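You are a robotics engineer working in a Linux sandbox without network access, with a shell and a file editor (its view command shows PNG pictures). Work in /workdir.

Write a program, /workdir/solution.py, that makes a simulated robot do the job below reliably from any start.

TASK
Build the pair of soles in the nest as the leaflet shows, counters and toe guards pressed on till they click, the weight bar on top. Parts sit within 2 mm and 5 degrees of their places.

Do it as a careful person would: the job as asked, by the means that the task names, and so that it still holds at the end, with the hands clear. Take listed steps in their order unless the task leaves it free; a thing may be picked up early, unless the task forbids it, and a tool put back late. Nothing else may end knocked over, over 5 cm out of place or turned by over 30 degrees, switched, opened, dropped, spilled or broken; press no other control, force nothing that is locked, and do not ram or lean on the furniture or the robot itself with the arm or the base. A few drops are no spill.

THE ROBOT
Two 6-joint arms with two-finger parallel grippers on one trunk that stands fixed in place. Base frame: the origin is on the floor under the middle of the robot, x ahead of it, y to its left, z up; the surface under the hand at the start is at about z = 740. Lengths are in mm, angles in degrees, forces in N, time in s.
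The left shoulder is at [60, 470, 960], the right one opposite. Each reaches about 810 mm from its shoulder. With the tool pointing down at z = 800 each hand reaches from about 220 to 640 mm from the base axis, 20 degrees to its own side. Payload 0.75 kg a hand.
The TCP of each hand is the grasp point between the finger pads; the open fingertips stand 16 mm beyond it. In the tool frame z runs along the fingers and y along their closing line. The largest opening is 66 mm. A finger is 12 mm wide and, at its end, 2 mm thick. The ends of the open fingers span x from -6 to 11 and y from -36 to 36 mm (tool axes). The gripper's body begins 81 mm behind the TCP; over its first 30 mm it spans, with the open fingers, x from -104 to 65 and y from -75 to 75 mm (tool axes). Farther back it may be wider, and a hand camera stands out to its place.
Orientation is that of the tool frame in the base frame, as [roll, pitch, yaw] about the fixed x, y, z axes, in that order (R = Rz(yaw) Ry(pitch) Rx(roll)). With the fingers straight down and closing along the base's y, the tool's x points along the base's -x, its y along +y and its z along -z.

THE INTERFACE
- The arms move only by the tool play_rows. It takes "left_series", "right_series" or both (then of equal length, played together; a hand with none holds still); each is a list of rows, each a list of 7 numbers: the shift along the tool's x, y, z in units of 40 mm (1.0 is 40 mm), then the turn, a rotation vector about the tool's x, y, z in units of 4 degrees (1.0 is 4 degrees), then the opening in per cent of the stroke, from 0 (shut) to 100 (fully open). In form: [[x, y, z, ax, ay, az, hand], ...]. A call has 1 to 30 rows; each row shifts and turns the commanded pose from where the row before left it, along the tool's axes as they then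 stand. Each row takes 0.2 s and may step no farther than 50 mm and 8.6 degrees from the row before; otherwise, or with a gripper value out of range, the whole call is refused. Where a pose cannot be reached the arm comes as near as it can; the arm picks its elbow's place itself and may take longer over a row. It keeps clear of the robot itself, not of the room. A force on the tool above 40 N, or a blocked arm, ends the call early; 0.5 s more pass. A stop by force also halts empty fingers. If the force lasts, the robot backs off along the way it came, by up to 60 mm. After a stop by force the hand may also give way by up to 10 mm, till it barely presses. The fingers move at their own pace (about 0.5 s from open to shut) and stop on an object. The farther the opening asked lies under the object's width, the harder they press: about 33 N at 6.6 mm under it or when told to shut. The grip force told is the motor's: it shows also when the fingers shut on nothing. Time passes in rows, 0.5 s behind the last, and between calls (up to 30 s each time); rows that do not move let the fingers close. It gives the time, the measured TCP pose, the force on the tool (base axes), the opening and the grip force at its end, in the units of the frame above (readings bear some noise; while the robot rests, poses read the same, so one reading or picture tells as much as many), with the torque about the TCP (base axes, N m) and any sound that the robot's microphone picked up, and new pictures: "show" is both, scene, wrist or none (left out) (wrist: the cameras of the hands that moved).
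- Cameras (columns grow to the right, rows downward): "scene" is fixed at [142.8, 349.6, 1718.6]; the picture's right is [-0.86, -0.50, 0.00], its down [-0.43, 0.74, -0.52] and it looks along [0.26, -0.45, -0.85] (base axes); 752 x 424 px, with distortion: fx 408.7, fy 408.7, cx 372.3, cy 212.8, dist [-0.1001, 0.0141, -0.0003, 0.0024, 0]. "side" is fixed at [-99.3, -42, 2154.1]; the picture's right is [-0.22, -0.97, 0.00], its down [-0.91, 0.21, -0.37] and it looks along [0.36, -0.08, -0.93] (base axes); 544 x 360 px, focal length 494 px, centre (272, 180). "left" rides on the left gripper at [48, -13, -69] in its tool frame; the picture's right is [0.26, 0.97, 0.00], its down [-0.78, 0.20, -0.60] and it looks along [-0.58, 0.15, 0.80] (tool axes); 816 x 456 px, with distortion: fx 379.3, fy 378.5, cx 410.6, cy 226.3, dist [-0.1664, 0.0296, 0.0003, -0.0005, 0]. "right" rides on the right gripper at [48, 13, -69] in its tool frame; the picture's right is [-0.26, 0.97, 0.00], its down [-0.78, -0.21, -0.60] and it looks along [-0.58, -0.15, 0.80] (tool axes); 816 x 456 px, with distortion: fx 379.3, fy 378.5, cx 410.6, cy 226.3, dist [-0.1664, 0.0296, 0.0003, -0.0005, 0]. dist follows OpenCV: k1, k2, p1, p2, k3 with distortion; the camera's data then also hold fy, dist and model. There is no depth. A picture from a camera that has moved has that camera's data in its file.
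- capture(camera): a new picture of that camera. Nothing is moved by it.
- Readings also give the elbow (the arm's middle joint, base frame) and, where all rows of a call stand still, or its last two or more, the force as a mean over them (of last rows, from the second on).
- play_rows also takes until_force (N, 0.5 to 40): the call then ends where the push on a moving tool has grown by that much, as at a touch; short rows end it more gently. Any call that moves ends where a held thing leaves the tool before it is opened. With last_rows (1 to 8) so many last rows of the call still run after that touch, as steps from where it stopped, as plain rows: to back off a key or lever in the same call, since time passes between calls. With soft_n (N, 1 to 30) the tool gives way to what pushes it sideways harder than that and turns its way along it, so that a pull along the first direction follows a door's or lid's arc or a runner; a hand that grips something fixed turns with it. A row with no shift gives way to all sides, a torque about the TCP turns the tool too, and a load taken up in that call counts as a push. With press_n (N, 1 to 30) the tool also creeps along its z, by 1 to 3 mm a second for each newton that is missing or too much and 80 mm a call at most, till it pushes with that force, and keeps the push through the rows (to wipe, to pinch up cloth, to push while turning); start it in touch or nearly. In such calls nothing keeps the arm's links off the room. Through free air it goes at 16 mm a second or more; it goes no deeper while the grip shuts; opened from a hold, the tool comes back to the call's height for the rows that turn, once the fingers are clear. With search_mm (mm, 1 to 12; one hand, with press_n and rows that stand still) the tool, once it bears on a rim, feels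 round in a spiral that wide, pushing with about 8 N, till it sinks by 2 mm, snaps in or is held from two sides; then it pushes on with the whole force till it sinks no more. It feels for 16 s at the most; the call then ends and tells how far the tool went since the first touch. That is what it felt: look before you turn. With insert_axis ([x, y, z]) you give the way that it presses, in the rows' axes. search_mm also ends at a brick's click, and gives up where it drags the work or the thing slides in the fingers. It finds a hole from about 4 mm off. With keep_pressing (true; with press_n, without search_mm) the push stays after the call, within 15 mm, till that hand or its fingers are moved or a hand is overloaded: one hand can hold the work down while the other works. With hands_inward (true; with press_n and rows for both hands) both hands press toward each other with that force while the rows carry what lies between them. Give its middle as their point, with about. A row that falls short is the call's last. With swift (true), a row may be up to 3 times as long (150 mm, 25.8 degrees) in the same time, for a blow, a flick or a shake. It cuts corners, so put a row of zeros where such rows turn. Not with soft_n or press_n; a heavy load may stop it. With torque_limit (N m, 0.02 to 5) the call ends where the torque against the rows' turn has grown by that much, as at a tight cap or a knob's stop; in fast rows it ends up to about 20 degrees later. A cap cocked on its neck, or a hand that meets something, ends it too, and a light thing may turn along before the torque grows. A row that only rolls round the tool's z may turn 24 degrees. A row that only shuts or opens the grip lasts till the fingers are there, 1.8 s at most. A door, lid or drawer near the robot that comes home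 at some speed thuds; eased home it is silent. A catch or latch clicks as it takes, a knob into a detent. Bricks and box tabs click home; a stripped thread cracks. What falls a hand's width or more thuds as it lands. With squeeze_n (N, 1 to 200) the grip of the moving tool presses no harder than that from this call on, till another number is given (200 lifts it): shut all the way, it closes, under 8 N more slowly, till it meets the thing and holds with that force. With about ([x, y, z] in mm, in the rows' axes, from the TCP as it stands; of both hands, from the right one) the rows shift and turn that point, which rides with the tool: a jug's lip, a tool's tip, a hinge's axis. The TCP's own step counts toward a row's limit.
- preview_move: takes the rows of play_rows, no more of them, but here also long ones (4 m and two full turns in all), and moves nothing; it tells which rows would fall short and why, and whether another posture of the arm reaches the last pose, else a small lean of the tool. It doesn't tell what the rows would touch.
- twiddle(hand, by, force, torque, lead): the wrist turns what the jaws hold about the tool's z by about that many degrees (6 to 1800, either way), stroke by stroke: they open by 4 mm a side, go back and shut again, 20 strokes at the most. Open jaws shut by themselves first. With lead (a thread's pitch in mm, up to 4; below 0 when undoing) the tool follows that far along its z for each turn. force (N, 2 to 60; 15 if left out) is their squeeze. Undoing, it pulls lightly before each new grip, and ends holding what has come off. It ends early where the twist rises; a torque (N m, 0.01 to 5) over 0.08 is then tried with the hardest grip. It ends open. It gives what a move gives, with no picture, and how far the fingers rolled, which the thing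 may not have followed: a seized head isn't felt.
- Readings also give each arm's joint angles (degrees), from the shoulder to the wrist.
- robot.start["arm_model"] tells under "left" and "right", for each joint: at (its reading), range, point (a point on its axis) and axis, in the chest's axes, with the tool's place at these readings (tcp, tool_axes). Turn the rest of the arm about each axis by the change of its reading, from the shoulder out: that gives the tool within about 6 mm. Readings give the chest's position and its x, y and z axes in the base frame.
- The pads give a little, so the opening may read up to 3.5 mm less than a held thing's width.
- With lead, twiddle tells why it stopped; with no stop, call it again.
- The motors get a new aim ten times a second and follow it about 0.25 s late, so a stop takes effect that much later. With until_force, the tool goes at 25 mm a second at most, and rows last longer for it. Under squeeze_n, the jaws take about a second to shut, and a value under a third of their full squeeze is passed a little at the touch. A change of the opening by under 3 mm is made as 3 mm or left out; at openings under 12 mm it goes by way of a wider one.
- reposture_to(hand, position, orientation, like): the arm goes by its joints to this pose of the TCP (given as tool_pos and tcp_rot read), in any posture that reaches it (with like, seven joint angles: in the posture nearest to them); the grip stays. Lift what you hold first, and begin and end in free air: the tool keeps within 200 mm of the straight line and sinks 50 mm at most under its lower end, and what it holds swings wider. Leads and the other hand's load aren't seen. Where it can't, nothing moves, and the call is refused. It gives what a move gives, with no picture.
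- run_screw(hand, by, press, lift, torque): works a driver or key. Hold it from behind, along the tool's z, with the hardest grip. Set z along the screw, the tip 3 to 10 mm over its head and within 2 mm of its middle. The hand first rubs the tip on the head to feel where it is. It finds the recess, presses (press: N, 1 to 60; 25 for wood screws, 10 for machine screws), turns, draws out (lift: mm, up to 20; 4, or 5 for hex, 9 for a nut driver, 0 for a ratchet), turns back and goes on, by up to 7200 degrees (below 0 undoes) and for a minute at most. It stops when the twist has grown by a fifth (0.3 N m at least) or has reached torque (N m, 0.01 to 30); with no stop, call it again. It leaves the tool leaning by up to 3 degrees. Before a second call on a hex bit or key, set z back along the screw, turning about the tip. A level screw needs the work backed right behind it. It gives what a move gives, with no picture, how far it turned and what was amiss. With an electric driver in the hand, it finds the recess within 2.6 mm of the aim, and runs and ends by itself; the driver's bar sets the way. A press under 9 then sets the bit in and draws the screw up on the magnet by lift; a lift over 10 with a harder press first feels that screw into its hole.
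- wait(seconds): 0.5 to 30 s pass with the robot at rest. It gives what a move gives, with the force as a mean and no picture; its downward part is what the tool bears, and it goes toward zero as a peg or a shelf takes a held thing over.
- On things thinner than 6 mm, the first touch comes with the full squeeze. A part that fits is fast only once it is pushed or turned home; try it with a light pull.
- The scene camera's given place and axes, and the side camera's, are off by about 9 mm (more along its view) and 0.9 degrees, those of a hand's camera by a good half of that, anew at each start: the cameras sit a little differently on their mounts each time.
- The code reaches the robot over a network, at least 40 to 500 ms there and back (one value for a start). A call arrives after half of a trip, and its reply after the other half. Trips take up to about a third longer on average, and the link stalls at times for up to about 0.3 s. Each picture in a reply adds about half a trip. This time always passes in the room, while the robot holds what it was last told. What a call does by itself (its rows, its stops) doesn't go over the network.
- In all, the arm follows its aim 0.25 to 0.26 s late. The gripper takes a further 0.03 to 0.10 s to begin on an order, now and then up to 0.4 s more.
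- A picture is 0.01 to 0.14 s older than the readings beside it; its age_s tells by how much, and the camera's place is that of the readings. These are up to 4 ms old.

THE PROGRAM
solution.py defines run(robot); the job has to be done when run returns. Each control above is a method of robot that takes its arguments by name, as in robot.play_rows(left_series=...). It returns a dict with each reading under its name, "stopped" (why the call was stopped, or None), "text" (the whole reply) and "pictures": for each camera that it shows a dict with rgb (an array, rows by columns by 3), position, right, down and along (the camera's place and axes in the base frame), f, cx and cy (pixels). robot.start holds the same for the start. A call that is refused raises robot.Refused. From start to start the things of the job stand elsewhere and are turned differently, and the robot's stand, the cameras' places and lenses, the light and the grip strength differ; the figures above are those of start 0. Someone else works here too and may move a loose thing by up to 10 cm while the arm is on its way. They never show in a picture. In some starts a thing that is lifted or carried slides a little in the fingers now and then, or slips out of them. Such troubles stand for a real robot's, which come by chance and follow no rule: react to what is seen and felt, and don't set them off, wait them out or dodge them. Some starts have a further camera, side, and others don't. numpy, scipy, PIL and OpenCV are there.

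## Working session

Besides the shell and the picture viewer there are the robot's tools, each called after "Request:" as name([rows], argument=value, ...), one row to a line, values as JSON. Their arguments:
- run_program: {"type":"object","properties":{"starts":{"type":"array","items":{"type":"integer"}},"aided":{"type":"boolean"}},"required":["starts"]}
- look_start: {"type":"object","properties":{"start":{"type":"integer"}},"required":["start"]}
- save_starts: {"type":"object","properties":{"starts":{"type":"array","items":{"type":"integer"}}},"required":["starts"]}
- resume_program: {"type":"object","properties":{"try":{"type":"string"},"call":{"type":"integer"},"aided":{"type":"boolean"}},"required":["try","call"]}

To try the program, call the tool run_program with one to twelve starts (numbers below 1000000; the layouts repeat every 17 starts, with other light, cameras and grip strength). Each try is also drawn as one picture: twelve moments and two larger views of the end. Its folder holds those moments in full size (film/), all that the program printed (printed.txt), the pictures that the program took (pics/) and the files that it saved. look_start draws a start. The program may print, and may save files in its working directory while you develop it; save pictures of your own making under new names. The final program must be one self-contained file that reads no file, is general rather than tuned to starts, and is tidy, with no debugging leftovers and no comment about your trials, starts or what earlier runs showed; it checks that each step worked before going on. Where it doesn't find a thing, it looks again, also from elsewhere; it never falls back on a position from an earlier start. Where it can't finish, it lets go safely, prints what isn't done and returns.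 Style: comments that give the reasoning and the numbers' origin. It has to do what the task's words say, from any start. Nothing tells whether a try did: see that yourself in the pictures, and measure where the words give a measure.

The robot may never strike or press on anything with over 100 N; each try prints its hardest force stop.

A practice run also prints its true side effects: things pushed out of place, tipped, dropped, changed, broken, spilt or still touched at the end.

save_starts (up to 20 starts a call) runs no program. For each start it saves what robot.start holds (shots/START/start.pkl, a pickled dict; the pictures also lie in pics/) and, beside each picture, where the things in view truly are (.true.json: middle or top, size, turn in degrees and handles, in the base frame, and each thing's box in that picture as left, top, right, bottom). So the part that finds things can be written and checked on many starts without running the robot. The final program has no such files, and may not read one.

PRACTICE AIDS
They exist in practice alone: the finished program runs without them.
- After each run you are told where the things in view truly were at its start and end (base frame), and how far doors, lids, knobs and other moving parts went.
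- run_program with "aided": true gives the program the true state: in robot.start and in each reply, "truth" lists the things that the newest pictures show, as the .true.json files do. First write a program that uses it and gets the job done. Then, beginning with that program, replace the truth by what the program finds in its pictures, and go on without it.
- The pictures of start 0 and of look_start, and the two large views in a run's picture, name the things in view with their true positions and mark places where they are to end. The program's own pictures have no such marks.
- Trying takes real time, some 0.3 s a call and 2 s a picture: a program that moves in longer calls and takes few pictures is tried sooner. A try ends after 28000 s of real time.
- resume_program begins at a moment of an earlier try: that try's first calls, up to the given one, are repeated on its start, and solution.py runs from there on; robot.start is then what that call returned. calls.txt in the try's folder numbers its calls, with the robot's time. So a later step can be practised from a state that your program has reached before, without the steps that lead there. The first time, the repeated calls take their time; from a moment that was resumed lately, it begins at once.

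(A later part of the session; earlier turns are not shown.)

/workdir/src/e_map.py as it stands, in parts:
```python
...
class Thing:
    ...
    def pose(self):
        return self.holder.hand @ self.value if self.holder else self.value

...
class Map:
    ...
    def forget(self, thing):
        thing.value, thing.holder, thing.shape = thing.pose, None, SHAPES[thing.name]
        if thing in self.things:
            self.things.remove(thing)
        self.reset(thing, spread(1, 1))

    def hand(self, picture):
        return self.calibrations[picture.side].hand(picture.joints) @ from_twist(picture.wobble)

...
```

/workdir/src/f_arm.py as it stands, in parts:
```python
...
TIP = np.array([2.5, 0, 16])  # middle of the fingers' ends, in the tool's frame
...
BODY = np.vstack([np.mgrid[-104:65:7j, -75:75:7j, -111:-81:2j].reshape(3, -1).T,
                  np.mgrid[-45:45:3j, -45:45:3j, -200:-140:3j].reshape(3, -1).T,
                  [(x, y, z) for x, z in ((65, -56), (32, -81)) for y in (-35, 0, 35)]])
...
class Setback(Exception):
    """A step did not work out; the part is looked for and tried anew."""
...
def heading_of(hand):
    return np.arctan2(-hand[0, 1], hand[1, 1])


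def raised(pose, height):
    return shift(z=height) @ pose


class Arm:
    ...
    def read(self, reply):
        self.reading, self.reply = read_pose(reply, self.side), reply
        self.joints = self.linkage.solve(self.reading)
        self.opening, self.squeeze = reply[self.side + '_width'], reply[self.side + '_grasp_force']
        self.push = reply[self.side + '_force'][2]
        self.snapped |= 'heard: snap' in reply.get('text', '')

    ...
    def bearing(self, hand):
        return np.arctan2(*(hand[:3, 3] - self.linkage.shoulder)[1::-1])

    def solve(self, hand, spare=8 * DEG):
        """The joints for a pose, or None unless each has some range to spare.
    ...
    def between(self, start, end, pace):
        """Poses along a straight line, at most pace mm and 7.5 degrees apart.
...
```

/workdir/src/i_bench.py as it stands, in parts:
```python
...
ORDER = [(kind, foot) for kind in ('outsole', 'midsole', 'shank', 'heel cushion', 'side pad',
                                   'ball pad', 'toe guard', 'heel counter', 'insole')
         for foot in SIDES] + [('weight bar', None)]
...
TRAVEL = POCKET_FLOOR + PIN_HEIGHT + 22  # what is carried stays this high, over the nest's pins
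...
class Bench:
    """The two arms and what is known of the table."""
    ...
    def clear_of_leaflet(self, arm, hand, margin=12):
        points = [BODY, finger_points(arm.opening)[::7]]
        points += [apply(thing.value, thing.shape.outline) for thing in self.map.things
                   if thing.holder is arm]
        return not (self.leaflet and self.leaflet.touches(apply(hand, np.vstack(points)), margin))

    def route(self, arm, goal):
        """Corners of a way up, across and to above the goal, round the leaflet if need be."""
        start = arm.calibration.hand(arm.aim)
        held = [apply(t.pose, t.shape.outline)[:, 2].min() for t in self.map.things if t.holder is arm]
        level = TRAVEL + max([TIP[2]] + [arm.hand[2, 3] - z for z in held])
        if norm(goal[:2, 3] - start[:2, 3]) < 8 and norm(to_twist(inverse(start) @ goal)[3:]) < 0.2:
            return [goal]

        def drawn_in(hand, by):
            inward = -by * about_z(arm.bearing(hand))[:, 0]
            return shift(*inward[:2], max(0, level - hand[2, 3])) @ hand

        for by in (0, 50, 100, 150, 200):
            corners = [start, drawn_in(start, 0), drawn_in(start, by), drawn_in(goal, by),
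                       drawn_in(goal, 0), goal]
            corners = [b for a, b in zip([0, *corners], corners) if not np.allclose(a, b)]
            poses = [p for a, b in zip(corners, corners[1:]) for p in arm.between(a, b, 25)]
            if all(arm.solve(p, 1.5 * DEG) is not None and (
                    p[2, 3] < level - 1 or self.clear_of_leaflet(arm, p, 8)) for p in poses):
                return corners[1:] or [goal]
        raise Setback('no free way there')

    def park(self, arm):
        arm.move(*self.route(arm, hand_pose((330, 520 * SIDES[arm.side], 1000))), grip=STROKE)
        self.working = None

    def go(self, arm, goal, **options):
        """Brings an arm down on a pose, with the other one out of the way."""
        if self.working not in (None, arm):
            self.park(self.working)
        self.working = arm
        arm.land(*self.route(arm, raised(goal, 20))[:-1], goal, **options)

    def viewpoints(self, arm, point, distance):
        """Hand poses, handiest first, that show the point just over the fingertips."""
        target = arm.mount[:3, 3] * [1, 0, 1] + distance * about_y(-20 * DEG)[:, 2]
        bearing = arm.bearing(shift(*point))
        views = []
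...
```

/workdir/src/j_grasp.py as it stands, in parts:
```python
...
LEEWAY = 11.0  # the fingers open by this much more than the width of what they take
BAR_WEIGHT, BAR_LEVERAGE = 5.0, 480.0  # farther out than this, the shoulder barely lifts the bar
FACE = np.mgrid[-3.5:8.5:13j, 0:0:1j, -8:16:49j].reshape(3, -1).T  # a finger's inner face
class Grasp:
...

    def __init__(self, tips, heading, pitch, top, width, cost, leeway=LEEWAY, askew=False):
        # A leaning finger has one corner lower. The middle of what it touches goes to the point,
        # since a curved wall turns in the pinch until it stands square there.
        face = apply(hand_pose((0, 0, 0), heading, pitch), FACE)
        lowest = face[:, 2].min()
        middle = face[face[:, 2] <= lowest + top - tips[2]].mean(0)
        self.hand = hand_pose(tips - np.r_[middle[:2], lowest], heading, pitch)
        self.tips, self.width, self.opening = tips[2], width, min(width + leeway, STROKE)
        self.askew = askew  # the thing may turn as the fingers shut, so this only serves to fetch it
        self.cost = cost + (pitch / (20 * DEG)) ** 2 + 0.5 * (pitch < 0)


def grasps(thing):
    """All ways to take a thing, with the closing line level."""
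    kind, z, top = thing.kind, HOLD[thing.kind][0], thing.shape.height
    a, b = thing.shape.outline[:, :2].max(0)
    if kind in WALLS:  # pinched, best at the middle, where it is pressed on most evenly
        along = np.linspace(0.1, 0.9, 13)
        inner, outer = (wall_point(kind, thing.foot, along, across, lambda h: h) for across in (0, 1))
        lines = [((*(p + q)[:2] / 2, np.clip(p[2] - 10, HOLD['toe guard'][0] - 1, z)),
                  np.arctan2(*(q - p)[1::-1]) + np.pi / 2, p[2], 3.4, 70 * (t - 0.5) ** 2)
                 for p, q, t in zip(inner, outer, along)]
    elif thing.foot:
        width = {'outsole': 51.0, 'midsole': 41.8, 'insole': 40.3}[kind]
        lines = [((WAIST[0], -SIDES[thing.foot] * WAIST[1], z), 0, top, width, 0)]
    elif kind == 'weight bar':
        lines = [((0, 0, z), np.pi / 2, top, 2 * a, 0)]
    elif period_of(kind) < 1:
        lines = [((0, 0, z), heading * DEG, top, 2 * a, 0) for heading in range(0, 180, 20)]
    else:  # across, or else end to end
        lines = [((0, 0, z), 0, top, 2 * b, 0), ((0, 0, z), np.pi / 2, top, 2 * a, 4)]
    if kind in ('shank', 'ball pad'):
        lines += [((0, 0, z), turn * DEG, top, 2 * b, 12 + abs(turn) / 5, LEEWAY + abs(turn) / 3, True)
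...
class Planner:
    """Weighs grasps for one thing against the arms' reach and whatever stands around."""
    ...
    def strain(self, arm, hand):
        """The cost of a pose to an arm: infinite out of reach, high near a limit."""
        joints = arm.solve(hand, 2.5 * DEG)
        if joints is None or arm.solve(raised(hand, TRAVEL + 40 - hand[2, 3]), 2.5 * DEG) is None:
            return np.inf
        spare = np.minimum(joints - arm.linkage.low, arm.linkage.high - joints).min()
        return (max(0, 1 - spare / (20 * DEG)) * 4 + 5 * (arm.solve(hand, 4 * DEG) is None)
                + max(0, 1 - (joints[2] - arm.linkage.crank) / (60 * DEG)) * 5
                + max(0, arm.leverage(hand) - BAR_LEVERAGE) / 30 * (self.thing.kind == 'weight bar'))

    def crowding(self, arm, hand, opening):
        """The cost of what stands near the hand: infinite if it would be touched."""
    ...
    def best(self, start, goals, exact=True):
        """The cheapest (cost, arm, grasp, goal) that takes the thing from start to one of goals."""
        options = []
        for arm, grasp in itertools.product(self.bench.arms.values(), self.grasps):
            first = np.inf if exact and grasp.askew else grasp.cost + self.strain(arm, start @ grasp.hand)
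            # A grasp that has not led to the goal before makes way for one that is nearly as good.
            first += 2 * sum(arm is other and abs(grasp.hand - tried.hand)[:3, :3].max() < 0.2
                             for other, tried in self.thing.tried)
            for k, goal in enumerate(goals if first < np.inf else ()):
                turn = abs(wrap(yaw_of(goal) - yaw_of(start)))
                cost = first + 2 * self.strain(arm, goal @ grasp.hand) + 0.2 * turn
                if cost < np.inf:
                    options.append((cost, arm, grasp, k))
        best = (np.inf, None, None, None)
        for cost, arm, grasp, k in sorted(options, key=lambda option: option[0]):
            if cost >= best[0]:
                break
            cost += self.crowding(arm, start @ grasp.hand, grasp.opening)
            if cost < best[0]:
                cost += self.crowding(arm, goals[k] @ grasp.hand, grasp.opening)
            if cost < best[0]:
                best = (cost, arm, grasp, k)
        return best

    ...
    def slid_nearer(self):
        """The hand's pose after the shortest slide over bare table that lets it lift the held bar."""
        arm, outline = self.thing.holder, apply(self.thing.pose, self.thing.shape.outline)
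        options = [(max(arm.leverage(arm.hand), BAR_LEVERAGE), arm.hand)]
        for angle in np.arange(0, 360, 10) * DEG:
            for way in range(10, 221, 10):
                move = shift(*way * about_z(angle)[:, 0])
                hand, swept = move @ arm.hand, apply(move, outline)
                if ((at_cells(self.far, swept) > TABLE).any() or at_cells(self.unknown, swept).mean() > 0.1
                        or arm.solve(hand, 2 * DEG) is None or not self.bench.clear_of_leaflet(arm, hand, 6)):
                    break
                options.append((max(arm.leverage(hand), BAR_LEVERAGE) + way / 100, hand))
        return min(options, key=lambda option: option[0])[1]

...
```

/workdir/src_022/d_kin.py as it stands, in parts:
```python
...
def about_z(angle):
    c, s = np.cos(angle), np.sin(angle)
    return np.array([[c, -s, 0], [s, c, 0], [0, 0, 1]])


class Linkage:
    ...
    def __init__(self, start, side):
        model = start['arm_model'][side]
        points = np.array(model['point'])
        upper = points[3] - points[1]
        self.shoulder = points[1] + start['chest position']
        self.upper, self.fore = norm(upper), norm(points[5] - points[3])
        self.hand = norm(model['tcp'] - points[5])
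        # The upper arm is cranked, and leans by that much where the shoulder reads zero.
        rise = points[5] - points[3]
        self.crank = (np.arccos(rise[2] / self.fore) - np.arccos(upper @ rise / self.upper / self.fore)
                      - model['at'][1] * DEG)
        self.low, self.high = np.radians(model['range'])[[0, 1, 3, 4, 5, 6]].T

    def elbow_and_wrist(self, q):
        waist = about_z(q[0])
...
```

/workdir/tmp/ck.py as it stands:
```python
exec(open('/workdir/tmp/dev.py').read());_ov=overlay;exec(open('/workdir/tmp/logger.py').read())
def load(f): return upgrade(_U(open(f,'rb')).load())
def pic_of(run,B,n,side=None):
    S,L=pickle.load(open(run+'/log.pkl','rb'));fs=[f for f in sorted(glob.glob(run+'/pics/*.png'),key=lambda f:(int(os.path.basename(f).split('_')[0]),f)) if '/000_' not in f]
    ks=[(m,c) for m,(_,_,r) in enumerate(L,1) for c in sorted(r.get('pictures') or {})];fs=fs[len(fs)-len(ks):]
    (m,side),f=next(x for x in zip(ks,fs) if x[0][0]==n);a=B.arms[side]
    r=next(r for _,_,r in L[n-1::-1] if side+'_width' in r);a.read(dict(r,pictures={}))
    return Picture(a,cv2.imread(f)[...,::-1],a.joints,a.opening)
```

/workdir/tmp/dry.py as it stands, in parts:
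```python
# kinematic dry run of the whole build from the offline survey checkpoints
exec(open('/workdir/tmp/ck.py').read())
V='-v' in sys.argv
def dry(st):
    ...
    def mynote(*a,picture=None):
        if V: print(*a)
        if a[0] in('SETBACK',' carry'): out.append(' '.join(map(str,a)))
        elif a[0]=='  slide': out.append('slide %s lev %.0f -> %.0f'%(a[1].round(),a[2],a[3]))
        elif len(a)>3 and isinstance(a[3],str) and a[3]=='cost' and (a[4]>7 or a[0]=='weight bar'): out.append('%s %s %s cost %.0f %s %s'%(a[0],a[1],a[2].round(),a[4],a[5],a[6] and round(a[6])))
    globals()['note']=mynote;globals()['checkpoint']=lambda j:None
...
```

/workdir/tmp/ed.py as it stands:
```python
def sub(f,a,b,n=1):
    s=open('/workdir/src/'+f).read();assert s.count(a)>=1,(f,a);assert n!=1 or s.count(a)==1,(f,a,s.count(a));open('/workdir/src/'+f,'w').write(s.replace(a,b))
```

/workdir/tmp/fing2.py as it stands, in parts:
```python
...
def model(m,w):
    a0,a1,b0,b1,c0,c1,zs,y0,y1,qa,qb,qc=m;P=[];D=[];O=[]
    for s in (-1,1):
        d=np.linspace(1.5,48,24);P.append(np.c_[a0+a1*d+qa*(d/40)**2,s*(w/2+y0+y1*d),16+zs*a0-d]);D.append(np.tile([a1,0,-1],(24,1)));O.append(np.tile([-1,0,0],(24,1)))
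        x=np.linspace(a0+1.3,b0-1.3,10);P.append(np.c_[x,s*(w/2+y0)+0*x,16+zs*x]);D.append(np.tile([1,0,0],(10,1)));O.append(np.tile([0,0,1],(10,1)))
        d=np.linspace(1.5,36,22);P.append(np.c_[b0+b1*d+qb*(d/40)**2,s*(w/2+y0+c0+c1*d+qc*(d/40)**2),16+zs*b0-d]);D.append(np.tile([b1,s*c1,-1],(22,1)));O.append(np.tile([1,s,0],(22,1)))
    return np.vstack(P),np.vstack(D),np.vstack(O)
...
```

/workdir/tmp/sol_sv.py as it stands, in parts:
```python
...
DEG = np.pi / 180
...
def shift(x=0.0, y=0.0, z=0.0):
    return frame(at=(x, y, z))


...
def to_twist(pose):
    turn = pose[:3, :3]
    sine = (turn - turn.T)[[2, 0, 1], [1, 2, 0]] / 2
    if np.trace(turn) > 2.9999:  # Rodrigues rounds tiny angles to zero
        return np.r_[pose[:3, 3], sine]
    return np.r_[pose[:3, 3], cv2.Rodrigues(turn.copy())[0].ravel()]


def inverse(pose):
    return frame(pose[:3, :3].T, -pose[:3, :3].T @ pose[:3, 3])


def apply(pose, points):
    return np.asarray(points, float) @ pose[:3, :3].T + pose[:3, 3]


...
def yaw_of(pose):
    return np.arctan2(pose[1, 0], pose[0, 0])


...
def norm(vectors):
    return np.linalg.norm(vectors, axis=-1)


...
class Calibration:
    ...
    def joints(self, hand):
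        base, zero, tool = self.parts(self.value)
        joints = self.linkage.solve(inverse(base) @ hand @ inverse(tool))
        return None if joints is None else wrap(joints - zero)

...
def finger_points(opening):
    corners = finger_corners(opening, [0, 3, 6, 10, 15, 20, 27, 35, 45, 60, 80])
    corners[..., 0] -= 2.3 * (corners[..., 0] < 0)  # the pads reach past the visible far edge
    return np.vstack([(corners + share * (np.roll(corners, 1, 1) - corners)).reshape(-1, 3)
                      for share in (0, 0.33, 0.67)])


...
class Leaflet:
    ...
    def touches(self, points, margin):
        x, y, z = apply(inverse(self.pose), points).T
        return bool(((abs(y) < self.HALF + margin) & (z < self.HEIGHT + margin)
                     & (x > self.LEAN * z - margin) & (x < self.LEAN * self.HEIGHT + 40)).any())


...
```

```bash
cd /workdir && export OMP_NUM_THREADS=1 OPENBLAS_NUM_THREADS=1; timeout 500 python tmp/dry.py 2 4 6 8 10 12 14 16 > tmp/dA.txt 2>&1 & cd /workdir; OMP_NUM_THREADS=1 OPENBLAS_NUM_THREADS=1 timeout 500 python tmp/dry.py 3 5 7 9 11 13 15 > tmp/dB.txt 2>&1; wait; cat tmp/dA.txt tmp/dB.txt | cut -c1-120
```

```text
2 hunt left heel counter ['left heel counter', 'right heel counter', 'left insole', 'right insole', 'weight bar'] rows 1
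    ball pad left [573.  90. 740.] cost 16 left -42 
     carry ball pad [573.01  90.1  740.03] left [260.  60. 740.] 45.0 
    toe guard left [ 591. -140.  740.] cost 35 right 10 
     carry left toe guard [ 591.02 -140.01  739.92] right [280.  60. 740.] -90.00000000000001 
    heel counter left [728. 165. 740.] cost inf None None
4 None [] rows 1951 13s maxlev [0, 481] 
     carry shank [ 303.31 -203.32  748.46] right [ 420. -300.  740.] 135.0 
    weight bar None [467.  -3. 740.] cost 8 right -35 
    slide [  -0. -160.    2.] lev 575 -> 476
6 None [] rows 2018 12s maxlev [0, 486] 
     carry shank [417.81 -42.47 750.6 ] right [ 440. -280.  740.] 45.0 
    weight bar None [476.  -1. 740.] cost 9 right -35 
    slide [  -0. -170.    2.] lev 583 -> 480
8 None [] rows 2020 15s maxlev [0, 478] 
     carry shank [354.33  62.12 751.99] left [400. 260. 740.] 90.0 
    heel counter right [ 670. -443.  740.] cost 9 right -20 
    weight bar None [472. -39. 740.] cost 6 right -28 
    slide [   0. -150.    2.] lev 566 -> 478
10 None [] rows 2121 19s maxlev [0, 476] 
    midsole left [355. 172. 740.] cost 13 left -28 
     carry left midsole [354.87 171.99 740.05] left [280.  80. 740.] 45.0 
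    shank left [619. 101. 740.] cost 17 left -42 
     carry shank [618.77 100.71 739.77] left [260.  20. 740.] 45.0 
    ball pad left [555.  96. 740.] cost 23 left -42 
     carry ball pad [555.49  95.85 739.96] left [260.  20. 740.] 45.0 
    toe guard left [529. -18. 740.] cost 13 right -20 
    heel counter left [594. 178. 740.] cost inf None None 
     carry left heel counter [594.07 178.05 740.13] left [240.  20. 740.] 90.0 
    insole left [316. 260. 750.] cost 13 left -28 
     carry left insole [316.42 260.3  749.98] left [300.  40. 740.] 0.0 
    weight bar None [ 464. -139.  740.] cost 1 right -10 
    slide [ -9. -49.   2.] lev 512 -> 476
12 None [] rows 1888 5s maxlev [479, 0] 
    toe guard right [578.  42. 740.] cost 7 left -35 
    weight bar None [518.  47. 740.] cost 9 left -35 
    slide [  0. 220.   2.] lev 583 -> 479
14 None [] rows 2203 31s maxlev [0, 477] 
     carry shank [ 345.98 -303.3   751.85] right [ 440. -380.  740.] 135.0 
    midsole left [287. 122. 740.] cost inf None None 
     carry left midsole [287.34 121.67 739.99] left [300.   0. 740.] 0.0 
    shank left [433. 184. 740.] cost 13 left -35 
     carry shank [432.53 184.24 739.71] left [240.   0. 740.] 0.0 
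    side pad left [258. 323. 740.] cost 10 left 35 
    heel counter left [479.  68. 740.] cost inf None None 
     carry left heel counter [478.57  67.52 740.26] left [240.   0. 740.] 45.0 
    heel counter right [ 683. -551.  740.] cost 10 right 10 
    insole left [290. 212. 750.] cost inf None None 
     carry left insole [290.42 212.48 749.86] left [300.   0. 740.] 0.0 
    weight bar None [ 460. -165.  740.] cost 2 right -10 
    slide [ -7. -19.   2.] lev 493 -> 477
16 None [] rows 1877 5s maxlev [479, 0] 
    shank right [ 650. -251.  740.] cost 8 right -28 
    toe guard right [577.  29. 740.] cost 8 left -35 
    weight bar None [518.  46. 740.] cost 9 left -35 
    slide [  0. 220.   2.] lev 584 -> 479
3 None [] rows 2172 19s maxlev [0, 477] 
     carry shank [ 339.64 -262.33  748.48] right [ 420. -380.  740.] 90.0 
    midsole left [265. 223. 740.] cost 7 left 0.0 
    ball pad left [446. 225. 740.] cost 8 left 35 
    heel counter left [652. 243. 740.] cost 25 left 10 
     carry left heel counter [652.03 242.93 740.  ] left [280.  80. 740.] -45.000000000000014 
    insole left [262. 338. 749.] cost 8 left 0.0 
    weight bar None [ 469. -106.  740.] cost 2 right -10 
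    slide [-14. -79.   2.] lev 536 -> 477
5 None [] rows 2013 7s maxlev [0, 476] 
    ball pad left [655. 149. 740.] cost 15 left -42 
     carry ball pad [654.66 148.75 740.  ] left [260.  60. 740.] 45.0 
    heel counter left [533.  79. 740.] cost 7 left -20 
    weight bar None [ 473. -106.  740.] cost 2 right -10 
    slide [   0. -110.    2.] lev 539 -> 476
7 None [] rows 1958 14s maxlev [0, 484] 
     carry shank [ 294.15 -278.01  743.95] right [ 300. -340.  740.] 135.0 
    ball pad left [584.  74. 740.] cost 12 left -35 
    toe guard left [713. 226. 740.] cost 17 left -42 
    weight bar None [523. -57. 740.] cost 9 right -28 
    slide [   0. -220.    2.] lev 588 -> 484
9 None [] rows 2114 20s maxlev [0, 475] 
    midsole left [264. 166. 740.] cost inf None None 
     carry left midsole [264.44 166.31 740.05] left [300.  20. 740.] 0.0 
    shank left [603. 207. 740.] cost 8 left -28 
    heel cushion left [695. 136. 740.] cost 16 left -47 
    ball pad left [451. 233. 740.] cost 14 left -35 
     carry ball pad [451.08 232.78 739.99] left [240.  20. 740.] 0.0 
    heel counter left [476.  70. 740.] cost 19 left 10 
     carry left heel counter [475.9   70.46 740.05] left [280.  20. 740.] 0.0 
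    insole left [283. 282. 750.] cost inf None None 
     carry left insole [282.88 281.84 749.53] left [300.  20. 740.] 0.0 
    weight bar None [ 466. -177.  740.] cost 1 right -10 
    slide [ -7. -19.   2.] lev 491 -> 475
11 None [] rows 2049 9s maxlev [0, 475] 
    toe guard left [537.  37. 740.] cost inf None None 
     carry left toe guard [537.08  36.79 740.17] left [280. 120. 740.] -90.00000000000001 
    weight bar None [472. -54. 740.] cost 5 right -28 
    slide [   0. -130.    2.] lev 551 -> 475
13 None [] rows 1917 6s maxlev [0, 480] 
    toe guard left [535.  -1. 740.] cost 9 right -35 
    toe guard right [ 537. -117.  740.] cost 9 right 0.0 
    weight bar None [469.  -4. 740.] cost 8 right -35 
    slide [  -0. -160.    2.] lev 575 -> 476
15 None [] rows 2181 24s maxlev [0, 479] 
     carry shank [ 407.99 -189.21  751.69] right [ 420. -280.  740.] 135.0 
     carry shank [441.09  76.   747.83] left [400. 260. 740.] 135.0 
    ball pad left [550. 342. 740.] cost 8 left -28 
    toe guard left [531. -10. 740.] cost inf None None 
     carry left toe guard [530.97  -9.94 740.16] left [280.  60. 740.] -90.00000000000001 
    weight bar None [ 469. -103.  740.] cost 2 right -10 
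    slide [-14. -79.   2.] lev 538 -> 479
```

```bash
cd /workdir && python - <<'E'
import sys; sys.path.insert(0,'tmp')
from ed import sub
sub('j_grasp.py', "5.0, 480.0", "5.0, 485.0")
sub('j_grasp.py', "range(10, 221, 10)", "range(10, 201, 10)")
E
cat > tmp/w18.py <<'E'
exec(open('/workdir/tmp/ck.py').read())
B=load('/workdir/tmp/ck_S2.pkl');t=next(p for p in B.parts if p.name=='left heel counter');print(t.pose[:3,3],yaw_of(t.pose)/DEG,B.leaflet.pose[:3,3],yaw_of(B.leaflet.pose)/DEG)
for p in B.parts:
    if p is not t and ORDER.index((p.kind,p.foot or 'left') if p.kind!='weight bar' else ORDER[-1])<14: B.map.forget(p)
P=Planner(B,t);arm=B.arms['left']
for g in P.grasps:
    h=t.pose@g.hand;q=arm.solve(h,0.0)
    if q is None: continue
    f,b=apply(h,finger_points(g.opening)),apply(h,BODY)
    print('cost %.0f'%g.cost,'heading %.0f'%(heading_of(h)/DEG),'pitch %.0f'%np.degrees(np.arcsin(h[2,0])),(q/DEG).round(),'bend %.0f'%((q[2]-arm.linkage.crank)/DEG),'strain %.1f'%P.strain(arm,h),'crowd',P.crowding(arm,h,g.opening),'body z %.0f'%b[:,2].min(),'leaf',B.leaflet.touches(np.vstack([b,f]),6),B.leaflet.touches(np.vstack([b,f]),0))
print(arm.linkage.low/DEG,arm.linkage.high/DEG)
E
python tmp/w18.py; python -c "
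import cv2;i=cv2.imread('/workdir/tmp/o/M2.png');cv2.imwrite('/workdir/tmp/a.png',i)"
```

```text
[727.69 165.31 740.05] -84.3926253502221 [ 639.55 -103.6   739.56] 0.007662979733609979
cost 7 heading -5 pitch -47 [-26.  70.  38.  30.  30. -49.] bend 27 strain inf crowd 2.0 body z 766 leaf False False
cost 8 heading -5 pitch -52 [-26.  68.  45.  45.  24. -64.] bend 34 strain inf crowd 2.0 body z 758 leaf False False
cost 10 heading -31 pitch -52 [-19.  69.  44. -33.  18.  30.] bend 33 strain inf crowd 0.0 body z 758 leaf False False
[-175. -104.    2. -175. -105. -175.] [175.  70. 178. 175. 126. 175.]
```

View /workdir/tmp/a.png

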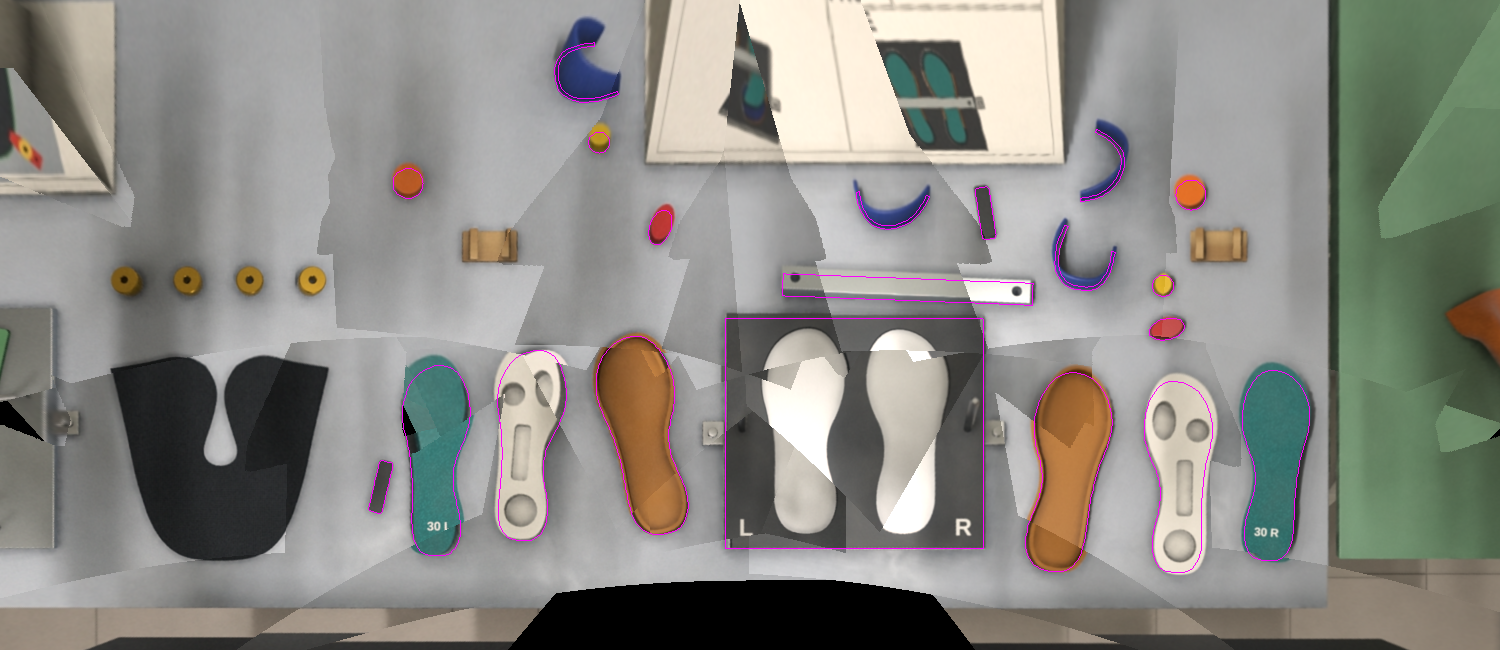

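```bash
cd /workdir && python - <<'E'
import sys; sys.path.insert(0,'tmp')
from ed import sub
sub('j_grasp.py', """                 for p, q, t in zip(inner, outer, along)]
""", """                 for p, q, t in zip(inner, outer, along)]
        lines += [((x, y, top - 7), heading, top, width, cost + 3, LEEWAY, True)  # at the edge of reach
                  for (x, y, _), heading, top, width, cost in lines if top > 26]
""")
sub('j_grasp.py', "47, 52)", "47, 52, 57)")
sub('j_grasp.py', "leeway=LEEWAY, askew=False", "leeway=LEEWAY, rough=False")
sub('j_grasp.py', "        self.askew = askew  # the thing may turn as the fingers shut, so this only serves to fetch it", "        self.rough = rough  # the thing may turn in the fingers, so this only serves to fetch it")
sub('j_grasp.py', "grasp.askew", "grasp.rough")
sub('j_grasp.py', """        joints = arm.solve(hand, 2.5 * DEG)
        if joints is None or arm.solve(raised(hand, TRAVEL + 40 - hand[2, 3]), 2.5 * DEG) is None:""", """        joints = arm.solve(hand, 2.1 * DEG)
        if joints is None or arm.solve(raised(hand, TRAVEL + 40 - hand[2, 3]), 2.1 * DEG) is None:""")
E
python tmp/w18.py; python tmp/dry.py 2
```

```text
[727.69 165.31 740.05] -84.3926253502221 [ 639.55 -103.6   739.56] 0.007662979733609979
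cost 7 heading -5 pitch -47 [-26.  70.  38.  30.  30. -49.] bend 27 strain inf crowd 2.0 body z 766 leaf False False
cost 8 heading -5 pitch -52 [-26.  68.  45.  45.  24. -64.] bend 34 strain inf crowd 2.0 body z 758 leaf False False
cost 9 heading -5 pitch -57 [-27.  67.  49.  66.  20. -85.] bend 38 strain 10.3 crowd 0.0 body z 750 leaf False False
cost 10 heading -31 pitch -52 [-19.  69.  44. -33.  18.  30.] bend 33 strain inf crowd 0.0 body z 758 leaf False False
cost 11 heading -31 pitch -57 [-19.  68.  49. -58.  12.  56.] bend 38 strain 10.4 crowd 0.0 body z 750 leaf False False
cost 10 heading 7 pitch -52 [-30.  69.  41.  51.  36. -78.] bend 30 strain inf crowd 2.0 body z 767 leaf False False
cost 11 heading 7 pitch -57 [-31.  68.  46.  64.  34. -91.] bend 34 strain inf crowd 0.0 body z 759 leaf False False
cost 10 heading -5 pitch -47 [-26.  68.  40.  30.  30. -50.] bend 29 strain inf crowd 2.0 body z 774 leaf False False
cost 11 heading -5 pitch -52 [-27.  66.  47.  45.  23. -65.] bend 36 strain 10.3 crowd 2.0 body z 766 leaf False False
cost 12 heading -5 pitch -57 [-27.  66.  52.  67.  20. -86.] bend 40 strain 4.8 crowd 0.0 body z 758 leaf False False
cost 11 heading -31 pitch -47 [-19.  70.  38. -21.  27.  18.] bend 26 strain inf crowd 0.0 body z 772 leaf False False
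cost 13 heading -31 pitch -52 [-19.  67.  45. -33.  18.  31.] bend 34 strain 10.7 crowd 0.0 body z 764 leaf False False
cost 14 heading -31 pitch -57 [-19.  66.  50. -59.  12.  57.] bend 39 strain 10.0 crowd 0.0 body z 756 leaf False False
[-175. -104.    2. -175. -105. -175.] [175.  70. 178. 175. 126. 175.]
2 None [] rows 2195 13s maxlev [0, 483] 
    ball pad left [573.  90. 740.] cost 16 left -42 
     carry ball pad [573.01  90.1  740.03] left [260.  60. 740.] 45.0 
    toe guard left [ 591. -140.  740.] cost 35 right 10 
     carry left toe guard [ 591.02 -140.01  739.92] right [280.  60. 740.] -90.00000000000001 
    heel counter left [728. 165. 740.] cost inf None None 
     carry left heel counter [727.69 165.31 740.05] left [300.  80. 740.] 180.0 
    SETBACK no free way there 
    SETBACK no free way there 
    SETBACK no free way there 
    weight bar None [ 511. -157.  740.] cost 4 right -10 
    slide [   0. -120.    2.] lev 539 -> 483
```

```bash
cd /workdir && cat > tmp/w19.py <<'E'
import sys;sys.argv=['x']
exec(open('/workdir/tmp/dry.py').read())
_r=Bench.route
def route(self,arm,goal):
    try: return _r(self,arm,goal)
    except Setback:
        start=arm.calibration.hand(arm.aim);print('FAIL',start[:3,3],heading_of(start)/DEG,np.degrees(np.arcsin(start[2,0])),goal[:3,3],heading_of(goal)/DEG,np.degrees(np.arcsin(goal[2,0])))
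        up=lambda h:raised(h,max(0,840-h[2,3]))
        for p in arm.between(up(start),up(goal),25):
            q=arm.calibration.joints(p);print('   ',p[:3,3].round(),None if q is None else (q/DEG).round(),arm.solve(p,1.5*DEG) is not None,self.clear_of_leaflet(arm,p,8))
        raise RuntimeError
Bench.route=route
dry(2)
E
python tmp/w19.py
```

```text
FAIL [725.69 194.39 807.27] -5.196344988159799 -56.99442222810749 [329.13  79.15 811.73] -100.80371946313927 -57.00000000000001
    [702. 188. 840.] [-27.  53.  64.  65.  15. -82.] True True
    [679. 181. 840.] [-27.  49.  73.  82.   9. -96.] True True
    [656. 174. 840.] [ -27.   46.   80.  120.    5. -131.] True True
    [632. 167. 840.] [-27.  43.  86. 178.   6. 174.] False True
    [609. 160. 840.] [ -27.   41.   91. -154.   10.  149.] True True
    [586. 154. 840.] [ -27.   39.   95. -140.   14.  139.] True True
    [562. 147. 840.] [ -28.   37.   99. -132.   18.  134.] True True
    [539. 140. 840.] [ -28.   35.  102. -125.   22.  131.] True True
    [516. 133. 840.] [ -28.   34.  105. -120.   26.  130.] True True
    [492. 127. 840.] [ -28.   33.  107. -115.   29.  129.] True True
    [469. 120. 840.] [ -29.   32.  109. -111.   33.  129.] True True
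    [446. 113. 840.] [ -30.   31.  111. -107.   36.  129.] True True
    [422. 106. 840.] [ -31.   31.  112. -103.   39.  129.] True True
    [399.  99. 840.] [ -32.   30.  113. -100.   42.  129.] True True
    [376.  93. 840.] [-33.  30. 113. -96.  44. 129.] True True
    [352.  86. 840.] [-35.  30. 114. -93.  47. 129.] True True
    [329.  79. 840.] [-36.  30. 114. -90.  49. 129.] True True
2  ['left heel counter', 'right heel counter', 'left insole', 'right insole', 'weight bar'] rows 1576 11s maxlev [0, 0] 
    ball pad left [573.  90. 740.] cost 16 left -42 
     carry ball pad [573.01  90.1  740.03] left [260.  60. 740.] 45.0 
    toe guard left [ 591. -140.  740.] cost 35 right 10 
     carry left toe guard [ 591.02 -140.01  739.92] right [280.  60. 740.] -90.00000000000001 
    heel counter left [728. 165. 740.] cost inf None None 
     carry left heel counter [727.69 165.31 740.05] left [300.  80. 740.] 180.0
```

```bash
cd /workdir && python - <<'E'
import sys; sys.path.insert(0,'tmp')
from ed import sub
sub('d_kin.py', """        self.low, self.high = np.radians(model['range'])[[0, 1, 3, 4, 5, 6]].T
""", """        self.low, self.high = np.radians(model['range'])[[0, 1, 3, 4, 5, 6]].T
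        self.low[4] = 8 * DEG  # a straight wrist could flip over, unseen in the tool's pose
""")
s=open('src/i_bench.py').read()
a=s.index("    def route(self, arm, goal):");b=s.index("    def park(self, arm):")
s=s[:a]+'''    def route(self, arm, goal):
        """Corners of a way up, across and to above the goal, round the leaflet if need be."""
        start = arm.calibration.hand(arm.aim)
        if norm(goal[:2, 3] - start[:2, 3]) < 8 and norm(to_twist(inverse(start) @ goal)[3:]) < 0.2:
            return [goal]
        load = np.vstack([TIP, *(apply(thing.value, thing.shape.outline)
                                 for thing in self.map.things if thing.holder is arm)])

        def aloft(hand, inward=0, higher=0):
            rise = max(0, TRAVEL - apply(hand, load)[:, 2].min()) + higher
            return shift(*-inward * about_z(arm.bearing(hand))[:2, 0], rise) @ hand

        def ways_across():
            for inward in (0, 50, 100, 150, 200):
                yield [aloft(start, inward), aloft(goal, inward)]
            # A hand that leans far can't keep its lean on every way; then the joints go straight.
            for higher, inward in itertools.product((20, 60, 120), (0, 80)):
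                ends = [arm.solve(aloft(hand, inward, higher), 0.0) for hand in (start, goal)]
                if all(end is not None for end in ends):
                    steps = np.linspace(*ends, int(abs(ends[1] - ends[0]).max() / (5 * DEG)) + 2)
                    hands = [arm.calibration.hand(joints) for joints in steps]
                    if min(apply(hand, np.vstack([load, BODY]))[:, 2].min() for hand in hands) > TRAVEL:
                        yield hands

        def poses_along(corners):
            return [pose for a, b in zip(corners, corners[1:]) for pose in arm.between(a, b, 25)]

        for across in ways_across():
            corners = [start, aloft(start), *across, aloft(goal), goal]
            poses = poses_along(corners[1:-1])
            joints = [arm.solve(pose, 1.5 * DEG) for pose in poses]
            if (all(q is not None for q in joints) and abs(np.diff(joints, axis=0)).max() < 25 * DEG
                    and all(self.clear_of_leaflet(arm, pose, 8) for pose in poses[1:-1])):
                return [b for a, b in zip(corners, corners[1:]) if not np.allclose(a, b)] or [goal]
        raise Setback('no free way there')

'''+s[b:]
s=s.replace('''        def poses_along(corners):
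            return [pose for a, b in zip(corners, corners[1:]) for pose in arm.between(a, b, 25)]

        for across in ways_across():
            corners = [start, aloft(start), *across, aloft(goal), goal]
            poses = poses_along(corners[1:-1])
            joints = [arm.solve(pose, 1.5 * DEG) for pose in poses]
            if (all(q is not None for q in joints) and abs(np.diff(joints, axis=0)).max() < 25 * DEG
                    and all(self.clear_of_leaflet(arm, pose, 8) for pose in poses[1:-1])):
                return [b for a, b in zip(corners, corners[1:]) if not np.allclose(a, b)] or [goal]
''','''        for across in ways_across():
            corners = [start, aloft(start), *across, aloft(goal), goal]
            legs = [(a, b) for a, b in zip(corners, corners[1:]) if not np.allclose(a, b)]
            # The way's own ends are given, so they may lie nearer to a limit than the rest.
            poses = [pose for a, b in legs for pose in arm.between(a, b, 25)
                     if min(norm((pose - end)[:2, 3]) for end in (start, goal)) > 1]
            joints = [arm.solve(pose, 1.5 * DEG) for pose in poses]
            if (all(q is not None for q in joints)
                    and all(abs(p - q).max() < 25 * DEG for p, q in zip(joints, joints[1:]))
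                    and all(self.clear_of_leaflet(arm, pose, 8) for pose in poses)):
                return [b for _, b in legs]
''')
open('src/i_bench.py','w').write(s)
E
export OMP_NUM_THREADS=1 OPENBLAS_NUM_THREADS=1; timeout 500 python tmp/dry.py 0 2 4 6 8 10 12 14 16 > tmp/dA.txt 2>&1 & cd /workdir; OMP_NUM_THREADS=1 OPENBLAS_NUM_THREADS=1 timeout 500 python tmp/dry.py 1 3 5 7 9 11 13 15 > tmp/dB.txt 2>&1; wait; cat tmp/dA.txt tmp/dB.txt | grep -v "cost\|carry"| cut -c1-120
```

```text
0 None [] rows 2215 35s maxlev [0, 483] 
    slide [-12. -69.   2.] lev 523 -> 483
2 None [] rows 2244 13s maxlev [0, 483] 
    slide [   0. -120.    2.] lev 539 -> 483
4 None [] rows 1949 15s maxlev [0, 481] 
    slide [   0. -150.    2.] lev 575 -> 481
6 None [] rows 2017 13s maxlev [0, 486] 
    slide [  -0. -160.    2.] lev 583 -> 485
8 None [] rows 2019 16s maxlev [0, 483] 
    slide [   0. -140.    2.] lev 566 -> 483
10 None [] rows 2137 21s maxlev [0, 483] 
    slide [ -7. -39.   2.] lev 512 -> 483
12 None [] rows 1883 6s maxlev [489, 0] 
    slide [  0. 200.   2.] lev 591 -> 489
14 None [] rows 2202 36s maxlev [0, 483] 
    slide [-8. -6.  2.] lev 493 -> 483
16 None [] rows 1874 5s maxlev [490, 0] 
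    slide [  0. 200.   2.] lev 591 -> 490
1 None [] rows 2014 9s maxlev [0, 484] 
    slide [  0. -90.   2.] lev 538 -> 484
3 None [] rows 2171 25s maxlev [0, 484] 
    slide [-12. -69.   2.] lev 536 -> 484
5 None [] rows 2009 7s maxlev [0, 481] 
    slide [-14. -79.   2.] lev 539 -> 481
7 None [] rows 1955 16s maxlev [0, 491] 
    slide [   0. -200.    2.] lev 588 -> 491
9 None [] rows 2113 23s maxlev [0, 481] 
    slide [-9. -5.  2.] lev 491 -> 481
11 None [] rows 2105 10s maxlev [0, 480] 
    slide [   0. -120.    2.] lev 551 -> 480
13 None [] rows 1915 6s maxlev [0, 481] 
    slide [   0. -150.    2.] lev 575 -> 481
15 None [] rows 2199 27s maxlev [0, 479] 
    slide [-14. -79.   2.] lev 538 -> 479
```

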